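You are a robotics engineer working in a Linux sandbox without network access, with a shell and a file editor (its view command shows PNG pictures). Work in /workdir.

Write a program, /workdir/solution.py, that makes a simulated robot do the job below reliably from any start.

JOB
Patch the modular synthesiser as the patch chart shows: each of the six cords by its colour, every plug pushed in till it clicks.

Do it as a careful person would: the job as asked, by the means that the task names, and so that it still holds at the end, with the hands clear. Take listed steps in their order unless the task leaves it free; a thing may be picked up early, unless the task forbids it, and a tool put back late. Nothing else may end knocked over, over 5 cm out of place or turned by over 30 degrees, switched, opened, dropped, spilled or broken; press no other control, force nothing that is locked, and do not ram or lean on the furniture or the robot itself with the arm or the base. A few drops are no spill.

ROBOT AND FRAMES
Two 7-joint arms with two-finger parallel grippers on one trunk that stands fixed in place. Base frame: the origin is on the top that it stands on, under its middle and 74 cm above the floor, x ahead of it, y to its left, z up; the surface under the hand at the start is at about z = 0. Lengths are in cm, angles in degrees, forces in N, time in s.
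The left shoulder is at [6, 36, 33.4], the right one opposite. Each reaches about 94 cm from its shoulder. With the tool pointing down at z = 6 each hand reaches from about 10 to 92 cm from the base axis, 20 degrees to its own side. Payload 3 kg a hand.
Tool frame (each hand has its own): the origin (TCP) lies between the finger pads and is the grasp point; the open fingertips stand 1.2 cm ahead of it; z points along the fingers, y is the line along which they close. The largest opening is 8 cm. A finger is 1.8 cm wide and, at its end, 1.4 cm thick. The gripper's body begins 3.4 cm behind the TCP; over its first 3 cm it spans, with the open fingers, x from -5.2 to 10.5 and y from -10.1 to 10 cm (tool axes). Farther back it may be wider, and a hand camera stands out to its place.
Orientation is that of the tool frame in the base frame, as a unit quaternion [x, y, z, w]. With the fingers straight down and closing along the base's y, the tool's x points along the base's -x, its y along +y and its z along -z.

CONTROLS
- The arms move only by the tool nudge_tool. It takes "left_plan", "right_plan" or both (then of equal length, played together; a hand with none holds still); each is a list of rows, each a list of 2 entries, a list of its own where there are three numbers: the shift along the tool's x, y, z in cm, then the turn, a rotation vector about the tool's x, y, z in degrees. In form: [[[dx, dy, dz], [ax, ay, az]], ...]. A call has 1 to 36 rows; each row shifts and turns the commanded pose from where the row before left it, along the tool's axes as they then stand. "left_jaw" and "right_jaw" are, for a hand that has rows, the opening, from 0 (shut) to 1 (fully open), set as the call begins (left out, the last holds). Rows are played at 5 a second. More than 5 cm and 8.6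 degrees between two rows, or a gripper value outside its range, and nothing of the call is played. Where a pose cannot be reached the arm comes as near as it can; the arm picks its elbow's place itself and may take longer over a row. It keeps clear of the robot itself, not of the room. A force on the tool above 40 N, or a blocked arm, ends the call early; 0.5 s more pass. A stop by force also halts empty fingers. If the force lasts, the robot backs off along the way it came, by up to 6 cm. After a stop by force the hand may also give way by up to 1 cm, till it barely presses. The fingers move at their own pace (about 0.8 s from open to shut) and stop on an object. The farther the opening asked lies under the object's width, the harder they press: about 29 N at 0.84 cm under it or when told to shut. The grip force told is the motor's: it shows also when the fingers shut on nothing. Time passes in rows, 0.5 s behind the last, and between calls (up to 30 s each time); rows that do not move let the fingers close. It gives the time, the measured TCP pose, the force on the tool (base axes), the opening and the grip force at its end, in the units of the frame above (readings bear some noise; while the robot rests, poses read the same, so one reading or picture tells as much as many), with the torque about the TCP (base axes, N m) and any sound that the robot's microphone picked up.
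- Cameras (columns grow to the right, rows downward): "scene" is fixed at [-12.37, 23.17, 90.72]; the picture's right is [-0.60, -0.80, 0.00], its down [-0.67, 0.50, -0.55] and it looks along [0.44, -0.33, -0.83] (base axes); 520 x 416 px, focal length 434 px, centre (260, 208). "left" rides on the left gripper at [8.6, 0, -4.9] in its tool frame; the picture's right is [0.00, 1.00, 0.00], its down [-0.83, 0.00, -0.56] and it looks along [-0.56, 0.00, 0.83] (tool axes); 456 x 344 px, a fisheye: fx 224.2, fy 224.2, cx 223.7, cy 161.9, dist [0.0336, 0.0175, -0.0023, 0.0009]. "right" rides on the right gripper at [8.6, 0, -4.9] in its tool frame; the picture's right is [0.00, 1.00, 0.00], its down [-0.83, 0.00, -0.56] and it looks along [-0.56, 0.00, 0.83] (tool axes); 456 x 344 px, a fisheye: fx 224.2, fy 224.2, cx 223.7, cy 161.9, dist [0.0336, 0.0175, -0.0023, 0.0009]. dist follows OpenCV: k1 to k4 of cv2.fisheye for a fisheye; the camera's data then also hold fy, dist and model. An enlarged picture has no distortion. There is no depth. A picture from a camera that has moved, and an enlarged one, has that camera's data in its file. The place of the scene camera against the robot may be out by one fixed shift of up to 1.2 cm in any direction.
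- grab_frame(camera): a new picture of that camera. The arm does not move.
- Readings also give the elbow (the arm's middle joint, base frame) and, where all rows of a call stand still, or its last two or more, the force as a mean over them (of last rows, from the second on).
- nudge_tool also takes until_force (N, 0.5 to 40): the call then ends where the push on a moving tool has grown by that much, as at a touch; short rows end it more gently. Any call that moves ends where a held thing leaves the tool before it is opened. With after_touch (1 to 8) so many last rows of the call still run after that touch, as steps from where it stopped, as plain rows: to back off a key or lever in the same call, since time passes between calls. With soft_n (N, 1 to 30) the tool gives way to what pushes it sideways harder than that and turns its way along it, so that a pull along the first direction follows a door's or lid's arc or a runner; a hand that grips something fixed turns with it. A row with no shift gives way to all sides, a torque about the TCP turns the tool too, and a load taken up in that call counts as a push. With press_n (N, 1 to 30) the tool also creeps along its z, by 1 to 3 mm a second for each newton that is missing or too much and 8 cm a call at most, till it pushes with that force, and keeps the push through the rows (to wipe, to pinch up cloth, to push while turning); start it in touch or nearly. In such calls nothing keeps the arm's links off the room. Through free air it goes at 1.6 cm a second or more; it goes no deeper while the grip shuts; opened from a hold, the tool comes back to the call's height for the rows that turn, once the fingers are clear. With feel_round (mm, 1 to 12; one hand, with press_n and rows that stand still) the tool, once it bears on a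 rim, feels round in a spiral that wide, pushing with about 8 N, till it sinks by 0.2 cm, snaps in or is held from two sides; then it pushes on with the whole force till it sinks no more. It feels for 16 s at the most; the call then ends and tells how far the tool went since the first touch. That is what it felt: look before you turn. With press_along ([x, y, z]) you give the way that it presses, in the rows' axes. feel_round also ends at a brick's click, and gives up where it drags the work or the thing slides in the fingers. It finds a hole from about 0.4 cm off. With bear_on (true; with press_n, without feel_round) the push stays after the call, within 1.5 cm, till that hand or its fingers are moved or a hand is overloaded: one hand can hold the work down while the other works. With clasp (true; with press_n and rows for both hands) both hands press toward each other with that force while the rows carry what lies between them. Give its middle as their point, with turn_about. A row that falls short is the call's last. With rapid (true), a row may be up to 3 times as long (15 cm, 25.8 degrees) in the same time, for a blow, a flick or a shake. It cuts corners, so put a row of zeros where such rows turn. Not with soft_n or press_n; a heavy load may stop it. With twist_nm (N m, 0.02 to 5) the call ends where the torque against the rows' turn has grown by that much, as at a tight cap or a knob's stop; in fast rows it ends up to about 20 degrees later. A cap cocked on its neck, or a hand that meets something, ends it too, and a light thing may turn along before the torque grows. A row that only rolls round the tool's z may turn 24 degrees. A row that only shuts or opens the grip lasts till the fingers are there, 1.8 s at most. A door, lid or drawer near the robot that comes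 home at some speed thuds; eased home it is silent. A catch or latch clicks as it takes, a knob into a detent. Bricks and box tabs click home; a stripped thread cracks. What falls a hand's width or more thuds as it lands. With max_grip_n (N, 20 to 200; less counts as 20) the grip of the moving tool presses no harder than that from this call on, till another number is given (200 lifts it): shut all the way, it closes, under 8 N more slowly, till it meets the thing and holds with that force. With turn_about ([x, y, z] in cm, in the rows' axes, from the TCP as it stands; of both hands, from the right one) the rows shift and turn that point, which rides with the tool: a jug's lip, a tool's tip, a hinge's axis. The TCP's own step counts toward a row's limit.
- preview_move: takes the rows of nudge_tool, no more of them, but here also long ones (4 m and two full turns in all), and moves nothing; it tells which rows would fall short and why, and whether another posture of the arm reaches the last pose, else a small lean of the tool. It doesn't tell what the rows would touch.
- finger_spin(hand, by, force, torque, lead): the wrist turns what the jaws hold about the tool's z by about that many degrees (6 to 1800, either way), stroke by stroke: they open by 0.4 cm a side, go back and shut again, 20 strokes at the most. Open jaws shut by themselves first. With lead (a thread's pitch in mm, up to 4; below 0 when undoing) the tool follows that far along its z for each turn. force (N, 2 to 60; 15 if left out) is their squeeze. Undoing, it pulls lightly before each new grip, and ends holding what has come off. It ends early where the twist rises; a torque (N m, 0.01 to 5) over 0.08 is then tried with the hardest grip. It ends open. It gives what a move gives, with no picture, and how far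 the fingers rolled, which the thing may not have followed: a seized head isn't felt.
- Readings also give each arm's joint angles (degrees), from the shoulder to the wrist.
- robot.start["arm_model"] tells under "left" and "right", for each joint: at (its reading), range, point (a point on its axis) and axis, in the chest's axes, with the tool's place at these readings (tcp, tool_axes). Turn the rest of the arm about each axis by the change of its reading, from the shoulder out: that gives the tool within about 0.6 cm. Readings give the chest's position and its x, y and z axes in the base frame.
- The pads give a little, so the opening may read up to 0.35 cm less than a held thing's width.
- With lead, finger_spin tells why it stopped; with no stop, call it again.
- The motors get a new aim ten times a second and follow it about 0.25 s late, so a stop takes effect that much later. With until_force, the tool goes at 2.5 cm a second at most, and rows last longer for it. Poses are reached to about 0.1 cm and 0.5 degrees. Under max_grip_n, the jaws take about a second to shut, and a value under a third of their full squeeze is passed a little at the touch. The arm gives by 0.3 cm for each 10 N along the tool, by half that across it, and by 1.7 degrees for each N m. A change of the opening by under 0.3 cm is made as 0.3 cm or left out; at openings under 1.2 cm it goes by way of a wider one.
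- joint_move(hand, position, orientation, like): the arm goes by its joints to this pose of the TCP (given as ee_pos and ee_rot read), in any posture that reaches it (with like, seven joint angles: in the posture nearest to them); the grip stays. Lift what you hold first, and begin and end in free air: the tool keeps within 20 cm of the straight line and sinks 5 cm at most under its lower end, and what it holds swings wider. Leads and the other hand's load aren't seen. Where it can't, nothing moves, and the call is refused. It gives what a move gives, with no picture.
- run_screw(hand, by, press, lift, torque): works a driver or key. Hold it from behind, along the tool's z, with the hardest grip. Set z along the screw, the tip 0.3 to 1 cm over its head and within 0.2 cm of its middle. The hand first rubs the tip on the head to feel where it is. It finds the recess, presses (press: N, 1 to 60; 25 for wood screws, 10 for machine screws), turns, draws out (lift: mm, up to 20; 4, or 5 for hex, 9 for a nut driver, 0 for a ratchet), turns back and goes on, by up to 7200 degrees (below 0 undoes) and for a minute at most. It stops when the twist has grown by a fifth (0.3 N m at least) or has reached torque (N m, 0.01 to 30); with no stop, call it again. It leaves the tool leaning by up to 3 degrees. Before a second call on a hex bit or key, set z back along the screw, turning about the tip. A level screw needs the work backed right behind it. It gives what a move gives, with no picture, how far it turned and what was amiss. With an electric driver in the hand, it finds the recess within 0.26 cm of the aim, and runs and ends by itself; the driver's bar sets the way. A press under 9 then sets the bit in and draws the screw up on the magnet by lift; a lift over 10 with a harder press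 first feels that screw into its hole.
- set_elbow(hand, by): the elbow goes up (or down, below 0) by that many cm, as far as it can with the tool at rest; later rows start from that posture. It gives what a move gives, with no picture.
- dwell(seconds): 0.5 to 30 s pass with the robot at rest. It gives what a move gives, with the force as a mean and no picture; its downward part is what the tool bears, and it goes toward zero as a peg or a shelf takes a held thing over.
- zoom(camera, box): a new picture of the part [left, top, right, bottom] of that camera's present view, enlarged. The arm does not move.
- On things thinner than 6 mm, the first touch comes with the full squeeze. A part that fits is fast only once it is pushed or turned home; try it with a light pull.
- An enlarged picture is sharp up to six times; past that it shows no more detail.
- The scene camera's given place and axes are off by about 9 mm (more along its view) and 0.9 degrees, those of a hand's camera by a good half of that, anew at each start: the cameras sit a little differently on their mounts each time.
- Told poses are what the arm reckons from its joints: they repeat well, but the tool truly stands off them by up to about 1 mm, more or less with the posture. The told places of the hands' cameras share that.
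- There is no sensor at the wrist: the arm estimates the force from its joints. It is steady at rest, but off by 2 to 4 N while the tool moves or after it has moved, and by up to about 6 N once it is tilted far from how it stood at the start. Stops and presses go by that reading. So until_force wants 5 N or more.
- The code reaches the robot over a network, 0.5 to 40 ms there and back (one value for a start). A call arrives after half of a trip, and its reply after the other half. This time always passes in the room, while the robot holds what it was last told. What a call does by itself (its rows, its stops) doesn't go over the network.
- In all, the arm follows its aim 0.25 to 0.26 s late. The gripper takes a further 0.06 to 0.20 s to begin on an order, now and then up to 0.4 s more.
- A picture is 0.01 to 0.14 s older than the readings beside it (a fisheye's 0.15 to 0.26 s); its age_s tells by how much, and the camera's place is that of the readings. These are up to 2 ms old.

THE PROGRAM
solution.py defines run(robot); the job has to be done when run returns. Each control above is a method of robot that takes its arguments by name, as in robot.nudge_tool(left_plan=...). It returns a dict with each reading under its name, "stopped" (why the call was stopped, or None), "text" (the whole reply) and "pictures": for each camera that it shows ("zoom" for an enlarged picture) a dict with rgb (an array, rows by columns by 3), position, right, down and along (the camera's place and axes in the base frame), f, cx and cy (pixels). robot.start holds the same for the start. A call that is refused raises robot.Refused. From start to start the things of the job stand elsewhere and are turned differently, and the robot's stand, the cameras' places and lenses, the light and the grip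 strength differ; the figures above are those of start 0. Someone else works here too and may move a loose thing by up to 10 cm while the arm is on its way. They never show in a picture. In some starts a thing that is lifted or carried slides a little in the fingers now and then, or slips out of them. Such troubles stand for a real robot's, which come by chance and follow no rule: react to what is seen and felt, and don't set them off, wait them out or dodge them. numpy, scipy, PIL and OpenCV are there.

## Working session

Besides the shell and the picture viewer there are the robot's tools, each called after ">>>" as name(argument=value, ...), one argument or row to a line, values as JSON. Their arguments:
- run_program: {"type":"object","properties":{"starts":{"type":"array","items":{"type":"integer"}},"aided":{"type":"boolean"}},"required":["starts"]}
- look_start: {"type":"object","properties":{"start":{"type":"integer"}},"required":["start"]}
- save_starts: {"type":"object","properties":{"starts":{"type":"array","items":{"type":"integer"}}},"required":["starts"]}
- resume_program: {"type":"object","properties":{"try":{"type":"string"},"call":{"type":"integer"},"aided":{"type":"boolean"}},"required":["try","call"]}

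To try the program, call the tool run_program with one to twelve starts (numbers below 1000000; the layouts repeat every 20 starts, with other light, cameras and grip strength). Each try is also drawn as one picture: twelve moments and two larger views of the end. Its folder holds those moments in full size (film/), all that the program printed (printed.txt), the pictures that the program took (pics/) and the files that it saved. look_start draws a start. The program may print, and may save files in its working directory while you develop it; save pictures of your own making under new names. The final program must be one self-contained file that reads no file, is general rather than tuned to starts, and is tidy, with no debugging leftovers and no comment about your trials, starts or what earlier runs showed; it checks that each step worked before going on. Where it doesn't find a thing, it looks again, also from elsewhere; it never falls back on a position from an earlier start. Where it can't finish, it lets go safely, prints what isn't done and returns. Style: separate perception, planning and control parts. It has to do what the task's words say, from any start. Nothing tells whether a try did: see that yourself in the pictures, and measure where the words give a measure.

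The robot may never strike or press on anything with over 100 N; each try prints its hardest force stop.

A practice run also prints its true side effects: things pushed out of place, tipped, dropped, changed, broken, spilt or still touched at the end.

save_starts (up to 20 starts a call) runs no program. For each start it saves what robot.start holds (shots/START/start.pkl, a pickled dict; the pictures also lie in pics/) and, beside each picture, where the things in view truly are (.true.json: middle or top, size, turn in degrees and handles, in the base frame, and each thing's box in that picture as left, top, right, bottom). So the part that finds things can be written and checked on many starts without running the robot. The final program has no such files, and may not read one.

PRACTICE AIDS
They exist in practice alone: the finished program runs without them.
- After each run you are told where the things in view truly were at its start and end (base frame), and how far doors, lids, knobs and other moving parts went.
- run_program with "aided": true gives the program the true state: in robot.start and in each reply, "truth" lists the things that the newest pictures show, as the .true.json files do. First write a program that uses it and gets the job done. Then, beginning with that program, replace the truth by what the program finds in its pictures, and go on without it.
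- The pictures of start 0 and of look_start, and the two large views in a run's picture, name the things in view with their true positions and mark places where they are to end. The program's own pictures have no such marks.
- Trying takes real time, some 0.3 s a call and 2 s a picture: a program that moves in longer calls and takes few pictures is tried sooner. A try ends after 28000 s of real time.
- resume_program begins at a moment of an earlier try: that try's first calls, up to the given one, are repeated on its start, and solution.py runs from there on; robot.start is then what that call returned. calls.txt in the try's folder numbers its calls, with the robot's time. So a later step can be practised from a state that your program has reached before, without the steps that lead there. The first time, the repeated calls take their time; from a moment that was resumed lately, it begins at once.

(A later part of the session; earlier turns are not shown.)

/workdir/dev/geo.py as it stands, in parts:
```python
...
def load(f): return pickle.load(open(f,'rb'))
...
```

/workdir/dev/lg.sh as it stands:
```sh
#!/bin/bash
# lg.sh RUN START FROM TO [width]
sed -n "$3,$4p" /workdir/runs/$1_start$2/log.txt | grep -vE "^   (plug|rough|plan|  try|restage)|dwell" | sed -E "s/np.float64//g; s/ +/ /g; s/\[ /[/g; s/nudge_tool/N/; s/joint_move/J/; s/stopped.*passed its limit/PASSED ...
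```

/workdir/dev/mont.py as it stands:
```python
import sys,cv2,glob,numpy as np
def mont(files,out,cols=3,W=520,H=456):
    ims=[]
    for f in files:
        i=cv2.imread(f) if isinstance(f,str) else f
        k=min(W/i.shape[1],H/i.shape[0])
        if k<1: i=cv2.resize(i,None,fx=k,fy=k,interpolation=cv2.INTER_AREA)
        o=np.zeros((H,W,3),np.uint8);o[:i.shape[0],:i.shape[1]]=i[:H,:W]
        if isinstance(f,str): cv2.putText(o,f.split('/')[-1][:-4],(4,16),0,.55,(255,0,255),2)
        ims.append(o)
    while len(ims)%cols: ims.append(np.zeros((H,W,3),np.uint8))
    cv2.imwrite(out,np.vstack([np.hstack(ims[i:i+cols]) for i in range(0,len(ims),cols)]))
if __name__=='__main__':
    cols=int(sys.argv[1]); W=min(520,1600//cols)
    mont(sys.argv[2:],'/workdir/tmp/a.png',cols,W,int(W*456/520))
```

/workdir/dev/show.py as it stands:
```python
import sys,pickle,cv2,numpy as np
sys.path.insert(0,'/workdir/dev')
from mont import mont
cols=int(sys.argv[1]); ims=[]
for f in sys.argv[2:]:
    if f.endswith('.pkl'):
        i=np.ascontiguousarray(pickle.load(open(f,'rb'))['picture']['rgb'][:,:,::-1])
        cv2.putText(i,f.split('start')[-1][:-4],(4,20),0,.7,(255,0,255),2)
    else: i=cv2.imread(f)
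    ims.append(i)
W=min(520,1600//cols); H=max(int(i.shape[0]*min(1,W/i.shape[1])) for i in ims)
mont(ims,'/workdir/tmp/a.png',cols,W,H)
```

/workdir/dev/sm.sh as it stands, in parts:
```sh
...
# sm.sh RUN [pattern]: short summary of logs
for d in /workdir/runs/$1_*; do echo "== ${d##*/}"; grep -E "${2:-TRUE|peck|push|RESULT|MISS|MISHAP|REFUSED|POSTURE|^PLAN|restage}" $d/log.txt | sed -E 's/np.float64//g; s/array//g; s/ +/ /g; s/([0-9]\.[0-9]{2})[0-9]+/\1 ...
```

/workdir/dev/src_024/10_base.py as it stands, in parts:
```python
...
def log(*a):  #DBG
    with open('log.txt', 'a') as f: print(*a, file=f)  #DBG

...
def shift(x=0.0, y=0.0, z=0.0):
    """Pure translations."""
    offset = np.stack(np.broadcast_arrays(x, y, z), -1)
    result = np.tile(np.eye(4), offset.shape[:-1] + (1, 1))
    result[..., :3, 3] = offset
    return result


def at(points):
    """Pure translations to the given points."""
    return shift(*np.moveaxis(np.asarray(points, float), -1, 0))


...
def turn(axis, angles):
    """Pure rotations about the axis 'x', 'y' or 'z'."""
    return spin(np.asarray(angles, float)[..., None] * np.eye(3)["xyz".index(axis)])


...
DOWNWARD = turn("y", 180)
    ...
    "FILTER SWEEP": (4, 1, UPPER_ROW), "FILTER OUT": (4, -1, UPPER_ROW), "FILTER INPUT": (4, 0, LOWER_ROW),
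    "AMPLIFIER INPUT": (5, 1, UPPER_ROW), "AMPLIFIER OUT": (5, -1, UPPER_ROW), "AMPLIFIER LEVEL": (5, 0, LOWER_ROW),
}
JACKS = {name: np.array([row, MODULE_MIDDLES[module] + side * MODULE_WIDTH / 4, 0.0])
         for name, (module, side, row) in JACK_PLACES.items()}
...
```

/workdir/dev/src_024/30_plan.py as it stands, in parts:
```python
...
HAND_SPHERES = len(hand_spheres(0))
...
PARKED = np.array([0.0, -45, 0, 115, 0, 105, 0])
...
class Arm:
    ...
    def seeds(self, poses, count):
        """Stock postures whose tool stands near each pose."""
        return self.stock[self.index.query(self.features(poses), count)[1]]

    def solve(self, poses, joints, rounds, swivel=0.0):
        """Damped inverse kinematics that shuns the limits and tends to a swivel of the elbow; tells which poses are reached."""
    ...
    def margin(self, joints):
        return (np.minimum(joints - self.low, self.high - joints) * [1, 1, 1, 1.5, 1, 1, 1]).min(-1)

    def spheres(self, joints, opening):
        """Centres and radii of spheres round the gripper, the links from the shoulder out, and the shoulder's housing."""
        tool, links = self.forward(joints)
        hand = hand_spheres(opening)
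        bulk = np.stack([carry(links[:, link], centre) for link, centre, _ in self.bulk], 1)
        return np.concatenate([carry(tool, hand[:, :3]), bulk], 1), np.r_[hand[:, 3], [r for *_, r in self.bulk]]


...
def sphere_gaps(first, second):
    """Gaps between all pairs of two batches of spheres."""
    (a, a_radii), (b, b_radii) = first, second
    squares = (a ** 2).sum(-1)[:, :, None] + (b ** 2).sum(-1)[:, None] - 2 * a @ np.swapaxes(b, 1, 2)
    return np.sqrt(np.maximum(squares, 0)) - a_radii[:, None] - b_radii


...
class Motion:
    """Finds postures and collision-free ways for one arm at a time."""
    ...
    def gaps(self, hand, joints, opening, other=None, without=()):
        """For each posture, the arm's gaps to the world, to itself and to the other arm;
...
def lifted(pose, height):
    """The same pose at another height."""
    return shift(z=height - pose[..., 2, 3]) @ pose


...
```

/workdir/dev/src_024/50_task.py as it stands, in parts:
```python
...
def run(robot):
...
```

```bash
cd /workdir/dev; cat > t21.py <<'E'
from dl import *
st=pickle.load(open('/workdir/shots/1/start.pkl','rb'))
M=Motion(st); panel=shift(28.45,-17,5)
arm=M.arms['left']
for lean in (0,10,-10):
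 for z in (7.2,9.6,12,14,16,20):
    res=[]
    for y in (160,180,200,220):
        T=lifted(panel@at(JACKS['AMPLIFIER LEVEL'])@turn('z',y)@DOWNWARD@shift(z=-1.85)@turn('y',lean)@shift(z=-0.35),z)
        best=None
        for sw in (0,80,-80):
          J=arm.seeds(T[None],8)[0]; J,ok=arm.solve(np.repeat(T[None],8,0),J,40,sw); ok&=arm.margin(J)>7
          if ok.any():
            g=M.gaps('left',J[ok],1.9,PARKED,('synth',))[:,:4]; k=g.min(1).argmax()
            if best is None or g[k].min()>best[0]:
                G=sphere_gaps(arm.spheres(J[ok][k][None],1.9),M.arms['right'].spheres(PARKED[None],8))[0]
                best=(g[k].min(),g[k].argmin(),J[ok][k],np.array(np.unravel_index(G.argmin(),G.shape))-HAND_SPHERES)
        res.append('-' if best is None else f'{best[0]:.1f}/{best[1]}{best[3]}')
    print(lean,z,' '.join(res),best and best[2].round())
print(M.arms['right'].spheres(PARKED[None],8)[0][0,HAND_SPHERES:])
print(arm.spheres(best[2][None],8)[0][0,HAND_SPHERES:])
E
python3 t21.py; cat t11.py | head -30
```

```text
0 7.2 0.5/3[ 8 10] 0.5/3[ 8 10] 0.5/3[ 8 10] 0.5/3[ 8 10] [ 33.  76.  66.  78. -70.  71. -35.]
0 9.6 0.0/3[ 8 10] 0.0/3[ 8 10] 0.0/3[ 8 10] 0.0/3[ 8 10] [ 32.  75.  69.  79. -71.  73. -34.]
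0 12 -0.2/3[ 8 10] -0.2/3[ 8 10] -0.2/3[ 8 10] -0.2/3[ 8 10] [ 32.  73.  71.  79. -69.  75. -35.]
0 14 -0.2/3[ 8 10] -0.2/3[ 8 10] -0.2/3[ 8 10] -0.3/3[ 8 10] [ 32.  71.  71.  79. -68.  76. -35.]
0 16 -0.0/3[ 8 10] -0.1/3[ 8 10] -0.1/3[ 8 10] -0.1/3[ 8 10] [ 32.  69.  71.  79. -66.  77. -36.]
0 20 0.9/3[ 8 10] 0.9/3[ 8 10] 0.4/3[ 8 10] 0.1/3[-11  10] [ 34.  59.  64.  79. -53.  74. -39.]
10 7.2 -1.6/3[ 8 10] -2.2/3[ 8 10] -2.4/3[ 8 10] -2.1/3[ 8 10] [ 39.  76.  66.  72. -74.  80. -33.]
10 9.6 -2.3/3[ 8 10] -2.8/3[ 8 10] -2.9/3[ 8 10] -2.5/3[ 8 10] [ 38.  75.  69.  73. -75.  83. -33.]
10 12 -2.6/3[ 8 10] -3.1/3[ 8 10] -3.1/3[ 8 10] -2.7/3[ 8 10] [ 38.  74.  71.  73. -74.  85. -34.]
10 14 -2.7/3[ 8 10] -3.1/3[ 8 10] -3.1/3[ 8 10] -2.6/3[ 8 10] [ 38.  72.  71.  73. -73.  86. -34.]
10 16 -2.6/3[ 8 10] -2.9/3[ 8 10] -2.8/3[ 8 10] -2.3/3[ 8 10] [ 38.  71.  72.  73. -71.  87. -34.]
10 20 -1.8/3[ 8 10] -2.2/3[ 8 10] -1.9/3[ 8 10] -1.3/3[ 8 10] [ 39.  64.  67.  72. -63.  87. -37.]
-10 7.2 2.7/3[ 8 10] 2.8/0[ 8 10] 2.9/0[ 8 10] 2.6/3[ 8 10] [ 34.  67.  55.  84. -51.  53. -42.]
-10 9.6 2.4/3[ 8 10] 2.7/3[ 8 10] 2.8/3[ 8 10] 1.9/3[ 8 10] [ 33.  64.  56.  85. -50.  54. -42.]
-10 12 2.3/3[ 8 10] 2.5/3[ 8 10] 2.5/3[ 8 10] 2.3/3[ 8 10] [ 27.  73.  70.  84. -64.  65. -37.]
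-10 14 2.4/3[ 8 10] 2.6/3[ 8 10] 2.5/3[ 8 10] 2.1/3[ 8 10] [ 26.  71.  71.  84. -62.  66. -38.]
-10 16 2.6/3[ 8 10] 2.2/3[ 8 10] 1.7/3[ 8 10] 1.5/3[ 8 10] [ 31.  60.  60.  86. -47.  60. -43.]
-10 20 3.1/0[ 8 10] 2.8/0[ 8 10] 2.9/0[-11  10] 0.9/3[-11  10] [ 30.  57.  62.  85. -44.  63. -43.]
[[  3.79 -36.    35.64]
 [ -4.04 -36.    43.47]
 [-11.86 -36.    51.29]
 [-10.5  -36.    61.59]
 [-13.32 -36.    69.35]
 [ -4.3  -36.    72.63]
 [  4.72 -36.    75.92]
 [ 13.75 -36.    79.2 ]
 [ 22.77 -36.    82.49]
 [  6.02 -47.    33.41]
 [  6.02 -25.    33.41]]
[[  8.3   34.68  35.16]
 [ 16.29  30.06  41.25]
 [ 24.28  25.43  47.34]
 [ 27.04  15.41  47.59]
 [ 33.13  12.62  52.4 ]
 [ 31.64   3.72  49.12]
 [ 30.15  -5.18  45.84]
 [ 28.66 -14.07  42.56]
 [ 27.17 -22.97  39.28]
 [  0.51  26.48  33.41]
 [ 11.53  45.52  33.41]]
"feasibility maps: t11.py n..."
import sys;sys.path.insert(0,'/workdir/dev')
from dl import *
import pickle,json
sol.log=lambda *a:0
L=pickle.load(open('/workdir/dev/layouts.pkl','rb'))
def setup(n):
    panel,chart=L[n]; m=Motion(pickle.load(open(f'/workdir/shots/{n}/start.pkl','rb'))); w=m.world; mid=origin(panel)[1]
    w.fence(max(FENCE_LEAST, mid + FENCE_ASIDE), min(-FENCE_LEAST, mid - FENCE_ASIDE))
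    w.put("synth case", panel @ shift(z=-PANEL_HEIGHT / 2), CASE_HALF + (PANEL_HEIGHT / 2 + 0.3,))
    w.put("synth knobs", panel @ shift(KNOB_ROW), (1.3, MODULE_MIDDLES[0] + 1.3, 1.9))
    w.put("chart", chart @ shift(CHART_HEIGHT / 2, 0, -3), (CHART_HEIGHT / 2, CHART_HALF_WIDTH, 3), 1.5)
    for side in (1, -1): w.put(f"unseen corner {side}", panel @ shift(44, side * 61), (25, 25, 7))
    return m,panel,chart
if __name__=='__main__':
  ims=[]
  for n in map(int,sys.argv[1:]):
    m,panel,chart=setup(n); S=5; mid=origin(panel)[1]
    px=lambda p:(int((mid+70-p[1])*S),int((72-p[0])*S))
    X,Y=np.meshgrid(72-np.arange(85*S)/S,mid+70-np.arange(140*S)/S,indexing='ij')
    im=np.full(X.shape+(3,),255,np.uint8); im[m.world.distance(np.stack([X,Y,0*X+3],-1),('table',))<0]=170
    x,y,a=grid(np.arange(-8,68,4.),np.arange(-62,63,4.)+mid,np.arange(0,360,45))
    P=shift(x,y,.6)@turn('z',a)@LYING
    for h,col,o in (('left',(0,0,255),0),('right',(255,0,0),2)):
        c=m.stage(h,[P@GIVE,lifted(P@GIVE,10)],2.5,None,PARKED,('table',),1)[1]
        for p in P[c<4]: cv2.line(im,tuple(np.add(px(origin(p)),o)),tuple(np.add(px(carry(p,(0,0,1.5))),o)),col,1)
    for j in JACKS: cv2.circle(im,px(carry(panel,JACKS[j])),2,(0,0,0),-1)
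    for j in ('WOBBLE SINE','AMPLIFIER INPUT') if mid<0 else ('KEYS PITCH','FILTER SWEEP'): cv2.circle(im,px(carry(panel,JACKS[j])),27*S,(0,150,0),1)
    pl=Planner(m,panel); print(n,{j[:3]+j.split()[1][:3]:''.join(h[0] for h in HANDS if pl.insertion(h,j,panel[:3,0],{}).cost<6) for j in JACKS})
    ims.append(im)
```

```bash
cd /workdir/dev; cat t19.py | head -20; python3 t19.py 024 67 78 60 2>&1 | cut -c1-400 | tail -30
```

```text
from dl import *
# z history of seated plugs from truth in saved views
for st in sys.argv[2:]:
    hist={}
    for f in sorted(glob.glob(f'/workdir/runs/{sys.argv[1]}_start{st}/v*.pkl')):
        r=rec(f); t=r['truth']; T=(t['things'] if isinstance(t,dict) else t) or []
        for x in T:
            c=x['centre']
            if x['name'].endswith('patch plug') and 6<c[2]<6.9 and x.get('tilt',0)<8:
                h=hist.setdefault((x['name'][:3],round(c[0]),round(c[1])),[]); v=round(c[2],2)
                if not h or abs(h[-1][1]-v)>.025: h.append((f.split('/')[-1][1:4],v))
    print(st,{k:h for k,h in hist.items() if len(h)>1 or h[0][1]>6.28}, sorted(h[-1][1] for h in hist.values()))
67 {('gre', 32, -12): [('054', 6.3)], ('ora', 32, -19): [('074', 6.3), ('092', 6.2)], ('yel', 28, 8): [('143', 6.4)]} [6.2, 6.2, 6.2, 6.2, 6.2, 6.2, 6.2, 6.2, 6.3, 6.4]
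78 {('gre', 32, -16): [('029', 6.4)], ('ora', 32, -22): [('052', 6.4)], ('yel', 32, -2): [('108', 6.3)]} [6.2, 6.2, 6.2, 6.2, 6.2, 6.2, 6.2, 6.3, 6.4, 6.4]
60 {} [6.2, 6.2, 6.2, 6.2, 6.2, 6.2, 6.2, 6.2, 6.2, 6.2, 6.2]
```

```bash
cd /workdir; for p in "78 green FILTER SWEEP" "78 orange AMPLIFIER INPUT" "67 yellow KEYS GATE" "78 green WOBBLE SINE"; do set -- $p; n=$(grep -n "RESULT $2 $3 $4" runs/024_start$1/log.txt | head -1 | cut -d: -f1); echo "== $p"; bash dev/lg.sh 024 $1 $((n-13)) $((n)) 150 | grep -vE "peck|fit|holes|aim" | sed -E 's/ q \[[^]]*\]//; s/\[.stops so far[^]]*\]//'; done
```

```text
== 78 green FILTER SWEEP
 measured green left change [0.03 -0.07 -0.07] [-0.6 -6.46 0. ] 0.76 ERR [0.1 0. -0.1] tilt 4.5
 t=194.3 N left p [32.2 -15.65 9.19] F [0.8 -0.5 1.6] w 1.12 
 t=196.7 N left p [32.47 -15.61 8.16] F [0.2 2.9 8.9] w 1.12 
 t=198.6 N left p [32.45 -15.6 7.84] F [-0.7 2.7 13.7] w 1.12 
 t=200.5 N left p [32.45 -15.6 7.76] F [0.5 -0.5 19. ] w 1.12 
 t=202.4 N left p [32.43 -15.57 7.55] F [1.8 -0.9 22.4] w 1.12 
 t=217.7 N left p [32.33 -15.52 7.38] F [-0.1 -0.2 0. ] w 1.12 stopped in row 7 (left hand): it sank and bears again, or is h
 push True [-0.1 -0.2 0. ] [0.04 0.04 0.11]
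 t=219.6 N left p [32.33 -15.51 7.38] F [0.4 -1.3 4.2] w 1.12 
 t=221.3 N left p [32.33 -15.52 7.38] F [0.2 -0.3 0.1] w 1.92 
 RESULT green FILTER SWEEP left True 221.3
== 78 orange AMPLIFIER INPUT
 measured orange left change [-0.02 -0.04 -0.03] [-0.23 -6.84 0. ] 0.88 ERR [0.13 -0. 0.02] tilt 5.9
 t=472.2 N left p [32.24 -22.35 9.3 ] F [0.4 -1.1 1.5] w 1.12 
 t=474.8 N left p [32.33 -22.32 8.03] F [2.7 0.9 5.1] w 1.12 
 t=476.7 N left p [32.34 -22.32 7.43] F [2.1 0.8 11.3] w 1.12 ['heard: snap']
 push True [2.1 0.8 11.3] [0.08 0.01 0.15]
 t=478.6 N left p [32.35 -22.32 7.43] F [1.4 -0.8 3.9] w 1.12 
 t=479.9 N left p [32.36 -22.3 7.37] F [1.5 -2.8 1.1] w 1.92 
 RESULT orange AMPLIFIER INPUT left True 479.9
== 67 yellow KEYS GATE
 measured yellow left change [-0.01 -0.04 -0.12] [-0.16 -9.82 -0. ] 0.79 ERR [0.21 -0. -0.07] tilt 9.6
 t=1699.7 N left p [28.43 8.28 9.2 ] F [-0.6 0.6 0.6] w 1.12 
 t=1702.2 N left p [28.47 8.35 7.94] F [-1.1 1.2 4.3] w 1.12 
 t=1704.2 N left p [28.5 8.32 7.32] F [-1.1 1.8 9.8] w 1.12 ['heard: snap', 'stops so far: 1, the hardest at 44 N']
 push True [-1.1 1.8 9.8] [0.05 0.05 0.09]
 t=1706.1 N left p [28.49 8.32 7.32] F [-0.1 -0.5 1. ] w 1.12 
 t=1707.4 N left p [28.5 8.32 7.32] F [-0.1 -0.3 0.9] w 1.91 
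 RESULT yellow KEYS GATE left True 1707.4
== 78 green WOBBLE SINE
 measured green left change [-0.1 -0.07 -0.01] [-0.82 -6.64 -0. ] 0.8 ERR [-0.01 -0.03 0.02] tilt 5.6
 t=297.4 N left p [32.24 -12.13 9.26] F [-0.2 -1.1 0.4] w 1.12 
 t=299.7 N left p [32.31 -12.14 8.05] F [-0.4 0.3 3.4] w 1.12 
 t=301.7 N left p [32.34 -12.12 7.35] F [-1.4 1.3 13.3] w 1.12 ['heard: snap']
 push True [-1.4 1.3 13.3] [0.1 0.03 0.01]
 t=303.6 N left p [32.34 -12.12 7.35] F [-0.3 -0.7 5.1] w 1.12 
 t=304.9 N left p [32.31 -12.12 7.27] F [0.3 -1.2 3. ] w 1.92 
 RESULT green WOBBLE SINE left True 304.9
```

```bash
cd /workdir; for s in 62 66 67 71 74; do grep -n "TUG" runs/024_start$s/log.txt | grep " 0 0$" | cut -d: -f1 | while read n; do echo "$s:$n $(head -$n runs/024_start$s/log.txt | grep -E "RESULT|PLAN|UNPLUG|RESTAGE|MISHAP" | tail -1 | cut -c1-52) | $(head -$n runs/024_start$s/log.txt | grep shot | tail -1) | $(sed -n ${n}p runs/024_start$s/log.txt | sed -E 's/ +/ /g') $(sed -n "$((n-1)),$((n+4))p" runs/024_start$s/log.txt | grep -oE "heard: [a-z, ]*" | tr '\n' ' ')"; done; done
```

```text
62:1007   RESULT blue OSCILLATOR TRIANGLE right True 1416.8 |    shot v133_aim_right |  TUG right [28.63 23.17 12.33] [ 0.2 0. -3.1] 0 0 
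66:1916   RESULT orange AMPLIFIER INPUT left True 2905.2 |    shot v233_aim_left |  TUG left [ 32.23 -22.29 13.53] [ 1.3 1.9 -4.6] 0 0 heard: pop 
67:314 MISHAP The green cord the left arm was stopped (stop |    shot v043_pick_left |  TUG left [ 46.63 -29.15 16.1 ] [-9.4 8.3 -5.2] 0 0 
67:338 MISHAP Getting clear a cord holds the left hand back |    shot v043_pick_left |  TUG left [ 47.01 -31.81 14.76] [-4.4 5.5 -0.3] 0 0 
67:1793   RESULT orange FILTER OUT left True 2663.6 |    shot v225_aim_left |  TUG left [ 32.22 -18.8 10.48] [-2. -2.1 -0.5] 0 0 
67:1896   RESULT orange AMPLIFIER INPUT left True 2806.1 |    shot v238_aim_left |  TUG left [ 32.25 -22.22 11.84] [-0.1 1.1 0. ] 0 0 
71:1092   RESULT yellow ENVELOPE GATE left True 1529.5 |    shot v144_aim_left |  TUG left [32.26 -6.9 10.06] [1.7 0.3 0.2] 0 0 
74:1673 UNPLUG yellow KEYS GATE |    shot v212_aim_right |  TUG right [28.49 28.14 10.29] [ 1.8 0.4 -5.9] 0 0 heard: pop 
74:1761   RESULT yellow KEYS GATE right True 2670.7 |    shot v222_aim_right |  TUG right [28.5 28.05 14.69] [ 1.3 0.3 -3.6] 0 0 
74:1934 UNPLUG yellow KEYS GATE |    shot v250_aim_right |  TUG right [28.65 28.44 11.39] [1.3 0.8 6.8] 0 0 heard: pop 
```

```bash
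cd /workdir; python3 dev/show.py 4 runs/024_start62/v133_aim_right.pkl runs/024_start66/v233_aim_left.pkl runs/024_start67/v225_aim_left.pkl runs/024_start67/v238_aim_left.pkl runs/024_start71/v144_aim_left.pkl runs/024_start74/v212_aim_right.pkl runs/024_start74/v222_aim_right.pkl runs/024_start66/v234*; bash dev/lg.sh 024 66 1908 1919 170 | sed -E 's/ q \[[^]]*\]//'
```

```text
 t=2897.6 N left p [32.37 -22.36 9.43] F [0.7 0.3 -0.5] w 1.1 
 t=2899.9 N left p [32.37 -22.32 8.68] F [1.5 0.9 1.5] w 1.1 stopped in row 9 (left hand): the force on the tool changed by as much as was asked;
 peck 1.3 [0.01 -0.01] [1.5 0.9 1.5]
 t=2903.8 N left p [32.31 -22.28 7.44] F [1.5 1.2 1.4] w 1.1 stopped in row 7 (left hand): it sank and bears again, or is held from two sides; th
 peck 0.06 [-0.05 0.03] [1.5 1.2 1.4]
 t=2905.2 N left p [32.31 -22.28 7.45] F [1.4 1. 1.4] w 1.91 
 RESULT orange AMPLIFIER INPUT left True 2905.2
 t=2908.7 N left p [32.23 -22.29 13.53] F [1.3 1.9 -4.6] w 1.91 stopped in row 8 (left hand): the force on the tool changed by as much as was ask
 TUG left [32.23 -22.29 13.53] [1.3 1.9 -4.6] 0 0
 t=2914.3 N left p [32.32 -22.23 26.1 ] F [1.6 1.7 -0.8] w 1.91 ['heard: pop']
 t=2916.9 J left p [33.31 36.04 62.59] F [2.4 0.6 0. ] w 1.91 
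real 4046.44
```

View /workdir/tmp/a.png

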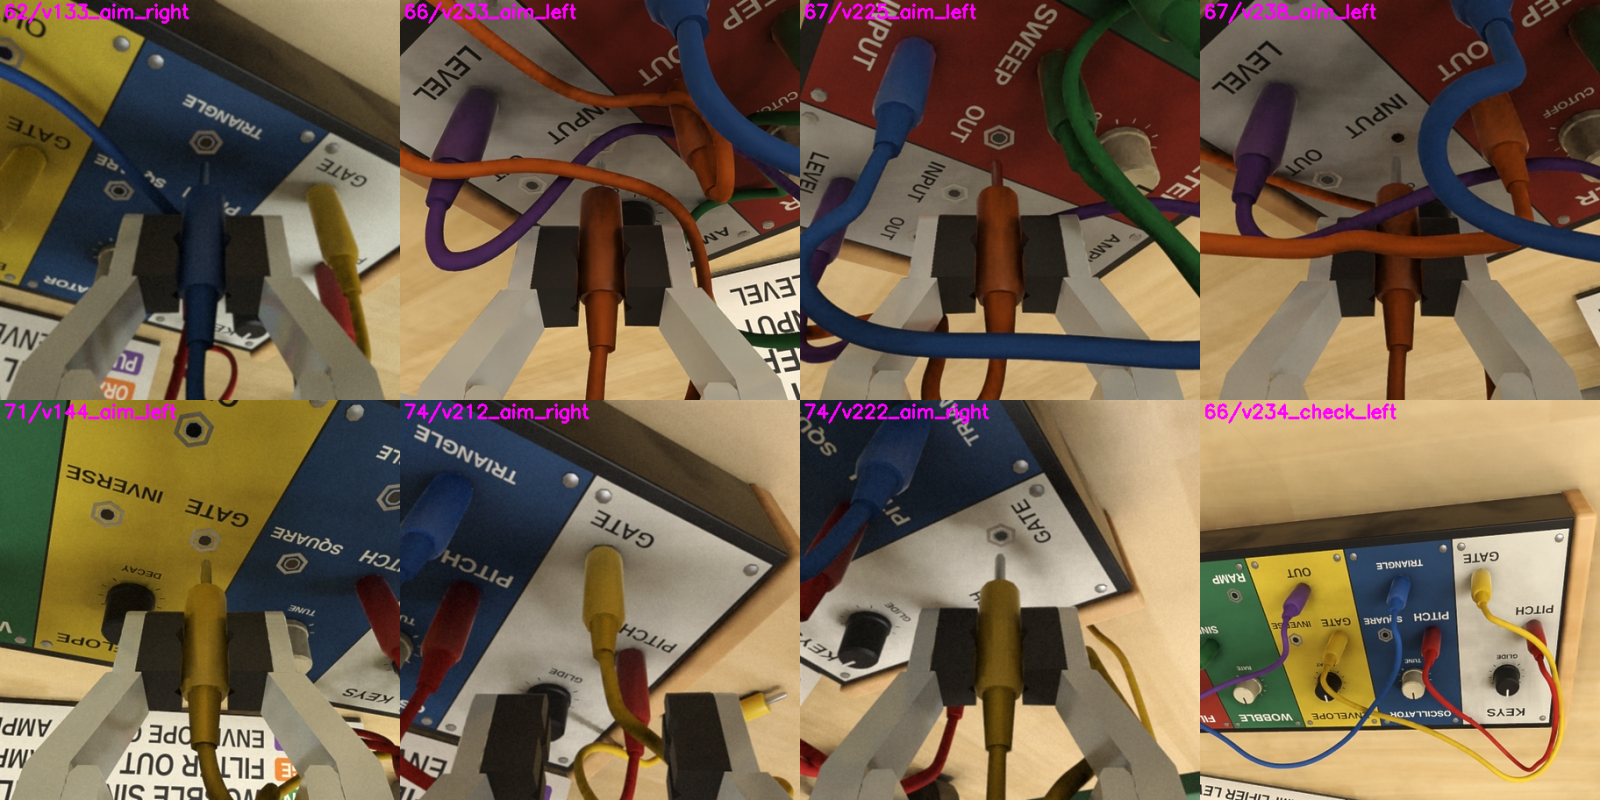

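```bash
cd /workdir; F=""; for s in 61 66 67 71; do for n in $(grep -n "does not lie" runs/024_start$s/log.txt | cut -d: -f1); do a=$(head -$n runs/024_start$s/log.txt | grep shot | tail -1 | awk '{print $2}'); b=$(head -$n runs/024_start$s/log.txt | grep "shot.*spot" | tail -1 | awk '{print $2}'); echo "$s:$n $(sed -n ${n}p runs/024_start$s/log.txt | awk '{print $3}') $a $b $(head -$n runs/024_start$s/log.txt | grep -E '^   restage|^PLAN' | tail -1 | sed -E 's/ +/ /g'| cut -c1-90)"; F="$F runs/024_start$s/$a.pkl"; done; done; python3 dev/show.py 5 $F; for s in 67 71 74; do for n in $(grep -n "heard: thud" runs/024_start$s/log.txt | cut -d: -f1); do echo "== $s $n"; bash dev/lg.sh 024 $s $((n-5)) $n 130 | grep "t=" | sed -E 's/ q \[[^]]*\]?//; s/ F \[[^]]*\]//' | tr '\n' ' '; echo; done; done
```

```text
61:1784 purple v217_pick_right v216_spot_left  restage right drop None [29.55 21.22] [-0. 0. -1.] costs 0.0 1.3 0.8 [54.06 5.34] [35.4 1
61:1808 purple v219_pick_right v218_spot_right PLAN purple 25.6 right ENVELOPE OUT 2714.7 (array([ 6.53, -19.73, 0.6 ]), np.float64(-160.
61:1945 purple v234_pick_left v233_spot_left  restage left drop None [44.24 -2.79] [-0.25 0.11 -0.96] costs 0.9 0.9 13.7 [43.4 -1.83] [
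66:794 orange v093_pick_right v092_spot_right PLAN orange 10.7 right FILTER OUT 1253.9 (array([ 28.14, -42.54, 0.6 ]), np.float64(-100.0
66:816 orange v095_pick_right v094_spot_right PLAN orange 10.7 right AMPLIFIER INPUT 1274.6 (array([ 29.19, -40.03, 0.6 ]), np.float64(-
67:755 orange v096_pick_right v094_spot_left  restage right drop None [29.87 29.68] [-0.13 0.16 -0.98] costs 0.4 1.6 6.7 [49.28 13.41] 
67:775 orange v098_pick_right v097_spot_right  restage right drop 34.34908479927042 [28.95 30.81] [-0.15 0.14 -0.98] costs 2.3 1.3 4.7 [
67:800 red v101_pick_right v099_spot_right  restage right drop 21.010588770735573 [26.87 34.6 ] [-0.11 0.18 -0.98] costs 4.5 1.9 7.1 
71:888 yellow v118_pick_right v117_spot_right  restage right drop 34.550183468432444 [ 43.73 -36.99] [-0.13 0.16 -0.98] costs 2.0 0.6 9.
== 67 85
 t=67.7 N left p [26.16 -35.99 3.11] w 2.48   t=69.3 N left p [25.82 -35.71 1.32] w 2.48   t=70.6 N left p [25.82 -35.71 1.32] w 0.22   t=84.8 N left p [32.3 -20.96 29.66] w 0.22   t=92.0 N left p [35.88 -11.48 42.76] w 0.22   t=97.2 J left p [41.16 20.04 43.31] w 0.22 ['heard: thud'] 
== 71 885
 t=1254.8 J right p [44.25 -37.61 16.04] w 2.51 ['heard: thud'] 
== 74 1182
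 t=1787.0 N left p [36.94 -20.69 3.42] w 2.55 ['stops so far: 1, the hardest at 40   t=1788.5 N left p [36.86 -20.61 1.75] w 2.53 ['stops so far: 1, the hardest at 40   t=1790.1 N left p [36.8 -20.53 1.65] w 1.08 ['stops so far: 1, the hardest at 40 N'  t=1799.9 N left p [35.34 -16.04 24.03] w 1.08 ['heard: thud', 'stops so far: 1, th 
== 74 1768
 t=2680.2 N right p [32.01 34.16 13. ] w 1.94 ['stops so far: 1, the hardest at 40 N']  t=2688.7 N right p [28.5 28.12 25.97] w 1.94 ['stops so far: 1, the hardest at 40 N']  t=2691.0 J right p [43.7 -15.26 58.19] w 1.94 ['heard: pop', 'stops so far: 1, the harde  t=2693.2 J right p [33.41 -35.97 62.52] w 1.94 ['stops so far: 1, the hardest at 40 N']  t=2694.8 J left p [33.19 52.66 32.24] w 3.0 ['heard: thud, thud', 'stops so far: 1, t 
```

View /workdir/tmp/a.png

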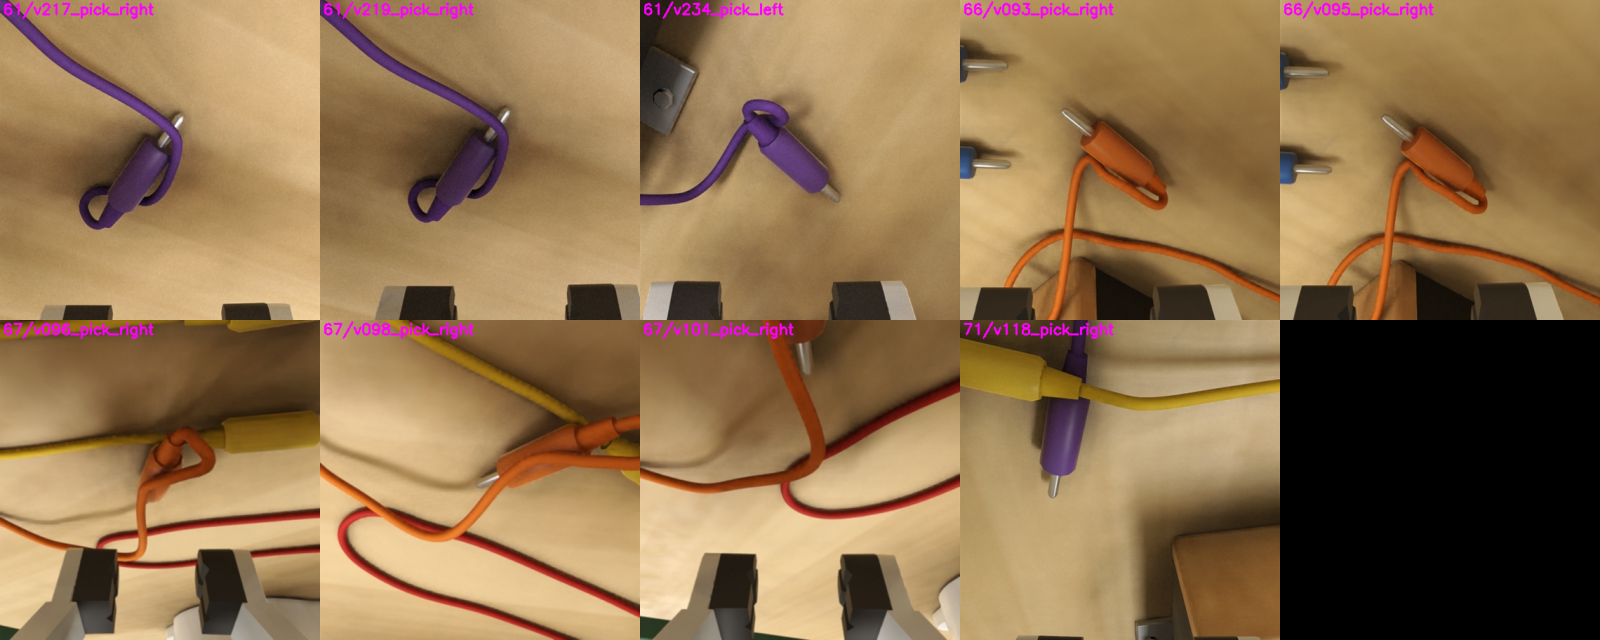

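```bash
cd /workdir; ls runs/024_start61/ runs/024_start61/film | grep -v pkl | tr '\n' ' '; cat runs/024_start61/printed.txt | tail -5; python3 dev/show.py 3 $(ls runs/024_start61/film/* | tail -3)
```

```text
runs/024_start61/: calls.txt film film.png log.txt pics printed.txt solution.py  runs/024_start61/film: 00_0s.png 01_96s.png 02_178s.png 03_372s.png 04_576s.png 05_985s.png 06_1222s.png 07_1683s.png 08_2080s.png 09_2848s.png 10_3332s.png 11_3874s.png Not patched: purple
```

View /workdir/tmp/a.png

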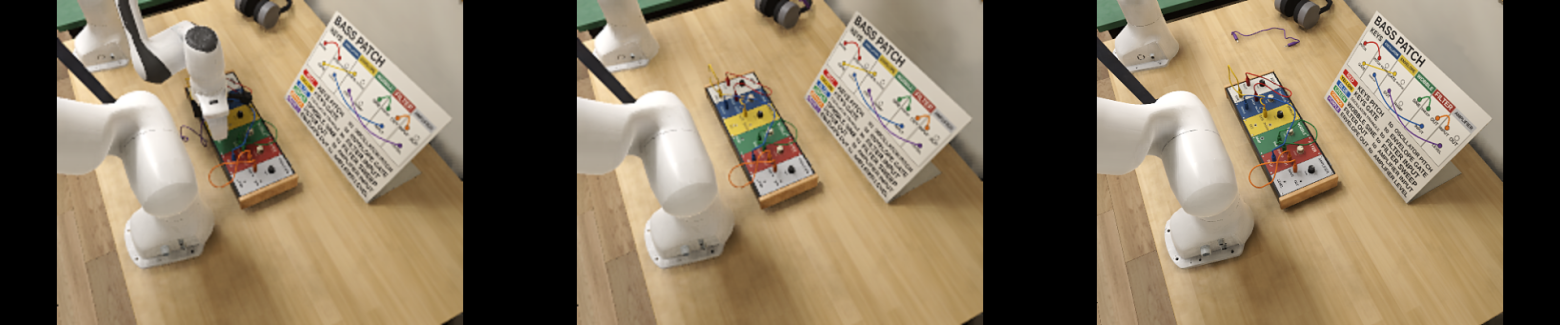

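```bash
cd /workdir; ls runs/024_start61/*check* | tail -4; python3 - <<'E'
import cv2,pickle,glob,numpy as np
a=cv2.imread('runs/024_start61/film/11_3874s.png'); print(a.shape)
h,w=a.shape[:2]; b=cv2.resize(a[int(h*.4):int(h*.8),int(w*.15):int(w*.55)],None,fx=3,fy=3,interpolation=cv2.INTER_CUBIC); cv2.imwrite('tmp/b.png',b)
r=pickle.load(open(sorted(glob.glob('runs/024_start61/*check*'))[-1],'rb'))
T=r['truth']; T=T['things'] if isinstance(T,dict) else T
for x in T:
    if 'orange' in x['name']: print(str(x)[:600])
E
python3 dev/show.py 3 tmp/b.png $(ls runs/024_start61/*check* | tail -2)
```

```text
runs/024_start61/v288_check_right.pkl
runs/024_start61/v289_check_right.pkl
runs/024_start61/v290_check_right.pkl
runs/024_start61/v291_check_right.pkl
(400, 640, 3)
{'name': 'orange patch cord', 'centre': [21.7, -31.2, 9.3], 'corners': [[16.3, -33.5, 7.0], [27.4, -32.2, 9.5], [27.3, -28.9, 8.6], [15.8, -30.0, 8.1]], 'top_z': 11.3}
{'name': 'orange patch plug', 'centre': [27.3, -28.9, 6.2], 'size': [1.2, 1.2, 5.2], 'yaw': -84.0, 'tilt': 0, 'foot_top_z': [3.6, 8.8]}
{'name': 'orange patch plug', 'centre': [27.3, -32.3, 6.2], 'size': [1.2, 1.2, 5.2], 'yaw': 44.0, 'tilt': 0, 'foot_top_z': [3.6, 8.8]}
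```

View /workdir/tmp/a.png

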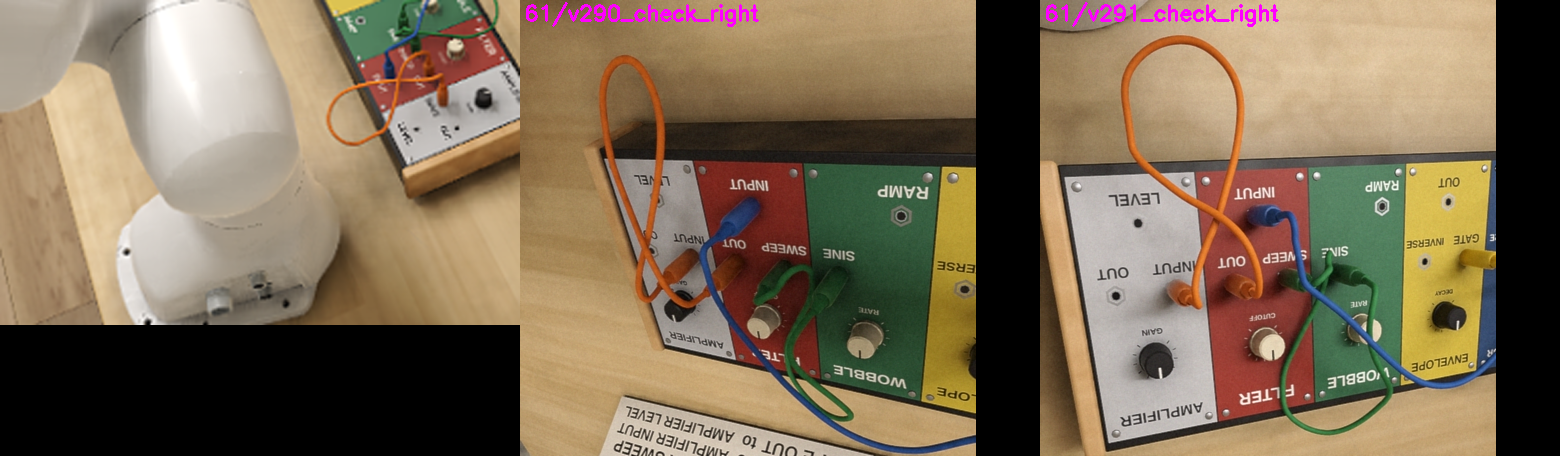

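```bash
cd /workdir/dev; cat > t22.py <<'E'
import re,glob,sys,numpy as np
from collections import defaultdict
R=defaultdict(list)
for d in sorted(glob.glob('/workdir/runs/%s_*'%sys.argv[1])):
    last={};kind=None;run=None
    for n,l in enumerate(open(d+'/log.txt')):
        if l.startswith('PLAN'): kind='free' if 'array' in l else 'teth'; giver=l.split()[3]
        if l.startswith(('RESTAGE','UNPLUG')): kind='restage'; giver=None
        m=re.match(r' +t=\S+ (\w+) (\w+) p \[([^]]*)\] F \[([^]]*)\] w (\S+) q \[([^]]*)\]',l)
        if not m: continue
        c,h=m.group(1,2); F=np.array(m.group(4).split(),float); w=float(m.group(5)); q=np.array(m.group(6).split(),float)
        if c=='joint_move' and 1.0<w<1.25:
            if run is None: run=[last[h],0,None]
            run[1]=max(run[1],np.linalg.norm(F)); run[2]=q; key=(kind,'giver' if h==giver else 'taker')
        elif run is not None:
            R[key].append((abs(run[2][6]-run[0][6]),run[1],d[-2:],n)); run=None
        last[h]=q
for k,v in R.items():
    a=np.array([x[:2] for x in v]); print(k,len(v),'dq7',np.percentile(a[:,0],[25,50,75,90,100]).round(),'F',np.percentile(a[:,1],[50,90,100]).round(1),[(int(x[0]),round(x[1]),x[2],x[3]) for x in v if x[1]>6])
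E
python3 t22.py 024; grep -n "PARKED" src/*.py | wc -l; grep -n "PARKED" t2.py mock.py | head
```

```text
('free', 'giver') 107 dq7 [ 18.  48. 110. 164. 211.] F [1.9 3.2 5.2] []
('free', 'taker') 96 dq7 [ 37.  52.  90. 188. 234.] F [2.1 3.7 4.5] []
('teth', 'giver') 78 dq7 [ 28.  66. 131. 183. 211.] F [2.1 3.8 6.5] [(34, 6, '66', 1696)]
('teth', 'taker') 71 dq7 [ 18.  32.  44.  57. 100.] F [2.  3.3 4.4] []
('restage', 'taker') 85 dq7 [ 18.  33.  86. 173. 302.] F [ 2.7  4.  20.5] [(164, 6, '66', 1074), (211, 21, '67', 311), (50, 16, '67', 331)]
9
```

```bash
cd /workdir/dev; cat t2.py; cat mock.py; cat ed.py; cat build.sh
```

```text
import sys;sys.path.insert(0,'/workdir/dev')
import os,sol,mock,time,json,glob,pickle,numpy as np,traceback
from sol import *
VERB=int(sys.argv[1])
def lg(*a):
    s=' '.join(map(str,a))
    if VERB>1 and not s.startswith('   shot') or VERB==1 and not s.startswith(('   t=','   shot','  p','  h','  o','  aim','  known','  RES','   holes')): print(s)
    if s.startswith('   NOWAY') and os.environ.get('STOP'): print(s); pickle.dump((job.world.boxes,a,n),open('/workdir/tmp/noway.pkl','wb')); sys.exit()
sol.log=lg
L=pickle.load(open('/workdir/dev/layouts.pkl','rb'))
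def truth(n):
    P={c:[] for c in CORD_COLOURS}; panel=L[n][0]
    for f in glob.glob(f'/workdir/shots/{n}/pics/*.true.json'):
        t=json.load(open(f)); T=t['things'] if isinstance(t,dict) else t
        for x in T:
            if x['name'].endswith('patch plug'):
                c=x['name'].split()[0]; p=np.array(x['centre']); a=np.radians(x['yaw']+90); d=np.array([np.cos(a),np.sin(a),0])
                if d@(origin(panel)-p)*0+d[1]*(origin(panel)[1]-p[1])<0: d=-d
                q=frame(p+1.4*d,d,UP)
                if all(length(origin(q)-origin(o))>1 for o in P[c]): P[c].append(q)
    return P
PATCH={'red':['KEYS PITCH','OSCILLATOR PITCH'],'yellow':['KEYS GATE','ENVELOPE GATE'],'blue':['OSCILLATOR TRIANGLE','FILTER INPUT'],'green':['WOBBLE SINE','FILTER SWEEP'],'orange':['FILTER OUT','AMPLIFIER INPUT'],'purple':['ENVELOPE OUT','AMPLIFIER LEVEL']}
for n in map(int,sys.argv[2:]):
    panel,chart=L[n]; P=truth(n); R=mock.Mock(sol,n); cur={}
    for c,(x,y) in dict(red=(-18,27),yellow=(-5,28),blue=(9,29),green=(-16,-27),orange=(-6,-28),purple=(7,-27)).items():
        if not P[c]: P[c]=[frame(carry(panel,(x+d,y,-4.4)),(0,-np.sign(y),0),UP) for d in (-2,2)]
    sol.find_panel=lambda v:panel; sol.find_chart=lambda v:chart; sol.calibrate=lambda v,p:(np.eye(4),p)
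    sol.refine_chart=lambda v,c:(c,1); sol.read_chart=lambda v,c:PATCH; sol.tint=lambda v,c:c
    sol.find_plugs=lambda v,c,pts:[p for p in P[c] if len(pts) and length(pts-origin(p)).min()<1.5]
    sol.fit_plug=lambda v,c,p,*a,**k:(p,1.); sol.refine_panel=lambda v,p,j,t:(p,True)
    sol.cord_under_fingers=lambda *a:False; sol.pickle=type('x',(),dict(dump=staticmethod(lambda *a:0)))
    def U(p): # U-shaped cord behind a pair of plugs
        a=p[0]; b=p[1] if len(p)>1 else a@shift(y=4*(1 if (a@shift(y=4))[0,3]<a[0,3] else -1))
        C=[lifted(q@shift(z=-z),.2) for q in (a,b) for z in np.arange(6,17,1.5)]
        return C+[lifted(between(a,b,.5)@shift(z=-18.5)@turn('x',90),.2)]
    C={c:U(P[c]) for c in P}
    sol.find_cord=lambda v,c,pts:[p for p in C[c] if len(pts) and length(pts-origin(p)).min()<1]
    def lfc(v,c,pts):
        A=lambda l:np.reshape(l,(-1,4,4)); pl=sol.find_plugs(v,c,pts); pc=sol.find_cord(v,c,pts)
        bl=[p@shift(y=y,z=-z) for p in pl for z in np.arange(.3,2.5,.3) for y in (-.3,.3)]
        return Seen(A(pl),A(pc),A(bl+[p@shift(z=z) for p in pc for z in (-.5,0,.5)]),A(bl))
    sol.look_for_cord=lfc; sol.inspect_jack=lambda *a:(1,False)
    job=Job(R); costs=[]
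    job.report=lambda w,m:(last.__setitem__(0,f'{w}: {m}'),VERB and print('MISHAP',w,m))
    def pk(colour,grasp,chain):
        R.held=.3 if grasp.drop else 1.08; return Job.pick(job,colour,grasp,chain)
    def ho(colour,plan,grip,anchor):
        costs.append(f'{plan.pick.hand[0]}{plan.pick.cost:.0f}/{plan.insertion.cost:.0f}/{plan.cost:.0f}'); R.held=1.08
        P[colour][:]=[plan.landing] if plan.landing is not None else []; C[colour]=[]
        return Job.hand_over(job,colour,plan,grip,anchor)
    def lay(colour,st,anchor):
        hand,grasp=job.held
        costs.append(f"({hand[0]}{'c' if grasp.drop else 'b'}{st.cost:.0f})")
        Job.lay(job,colour,st,anchor); R.held=1.08
        a,b=origin(st.poses[0]),origin(st.poses[-1]); q=st.poses[-1]@inverse(grasp.hold)
        P[colour][:]=[frame(np.r_[a[:2],.6],(a-b)*[1,1,0],UP) if grasp.drop else q]; C[colour]=[]
    def rec(colour): costs.append('['+''.join(w[0] for w in last[0].split()[3:])+']'); last[0]=''; Job.recover(job,colour)
    def unp(colour): costs.append('UNPLUG'); Job.unplug(job,colour)
    last=['']; sol.print=lambda s:last.__setitem__(0,s)
    job.lay=lay; job.hand_over=ho; job.pick=pk; job.recover=rec; job.unplug=unp; R.held=1.08
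    t=time.time()
    try:
        job.survey()
        for c in job.order():
            job.connect(c,6); costs.append('|')
        job.inspect(); job.withdraw()
    except Mishap as e: print('survey',e)
    print(n,origin(panel)[1].round(),' '.join(costs),job.undone(),'sim',round(R.t),'cpu',round(time.time()-t),flush=True)
import pickle,numpy as np,copy
from scipy.spatial.transform import Rotation
class Refused(Exception): pass
class Mock:
    Refused=Refused
    def __init__(s,sol,n):
        s.sol=sol; s.start=pickle.load(open(f'/workdir/shots/{n}/start.pkl','rb')); st=s.start
        s.arms={h:sol.Arm(st['arm_model'][h],np.array(st['chest position']),np.random.default_rng(0)) for h in sol.HANDS}
        s.q={h:np.array(st[h+'_joint angles']) for h in sol.HANDS}; s.w={h:8. for h in sol.HANDS}; s.t=0; s.calls=0
    def T(s,h): return s.arms[h].forward(s.q[h][None])[0][0]
    def reply(s,stopped=None,text=''):
        r=dict(stopped=stopped,text=text,time_s=round(s.t,1),pictures={}); s.calls+=1
        for h in s.q:
            T=s.T(h); r[h+'_ee_pos']=list(T[:3,3]); r[h+'_ee_rot']=list(Rotation.from_matrix(T[:3,:3]).as_quat()); r[h+'_joint angles']=list(s.q[h]); r[h+'_width']=s.w[h]; r[h+'_force']=[0,0,0]; r[h+'_grip_force']=0
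        return r
    def nudge_tool(s,**k):
        for h in s.q:
            if h+'_plan' not in k: continue
            rows=k[h+'_plan']; assert 1<=len(rows)<=36
            if h+'_jaw' in k: s.w[h]=max(k[h+'_jaw']*8,getattr(s,'held',1.07))
            T=s.T(h)
            for d,a in rows:
                assert np.linalg.norm(d)<=5 and np.linalg.norm(a)<=8.6
                T=T@s.sol.at(d)@s.sol.spin(a); s.q[h]=s.arms[h].solve(T[None],s.q[h][None],5)[0][0]; s.t+=.2
        s.t+=.5
        return s.reply(text='heard: snap' if k.get('press_n',0)>15 else '')
    def joint_move(s,hand,position,orientation,like):
        T=s.sol.at(position); T[:3,:3]=Rotation.from_quat(orientation).as_matrix()
        q,ok=s.arms[hand].solve(T[None],np.array([like]),4)
        if not ok[0]: raise Refused('ik')
        s.t+=1+np.abs(q[0]-s.q[hand]).max()/50; s.q[hand]=q[0]; return s.reply()
    def dwell(s,seconds): s.t+=seconds; return s.reply()
    def grab_frame(s,camera): return dict(pictures={camera:s.start['pictures'][camera]})
    def zoom(s,camera,box): return dict(pictures={'zoom':s.start['pictures'][camera]})
B,S,P,C,T=['/workdir/dev/src/'+x for x in ('10_base.py','20_see.py','30_plan.py','40_ctrl.py','50_task.py')]
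def sub(f,a,b,n=1):
    s=open(f).read(); assert a in s,(f,a); open(f,'w').write(s.replace(a,b) if n==0 else s.replace(a,b,n))
def cut(f,a,b,new):
    "replace from marker a up to (not including) marker b"
    s=open(f).read(); i=s.index(a); j=s.index(b,i+1) if b else len(s); open(f,'w').write(s[:i]+new+s[j:])
#!/bin/bash
# build.sh [final] : concatenates dev/src into solution.py
cd /workdir
if [ "$1" = final ]; then cat dev/src/*.py | grep -v '#DBG' | sed -E "s/, tag=('[^']*'|f'[^']*'|tag)//" > solution.py; else cat dev/src/*.py "$@" > solution.py; fi
python3 -m py_compile solution.py && cp solution.py dev/sol.py
```

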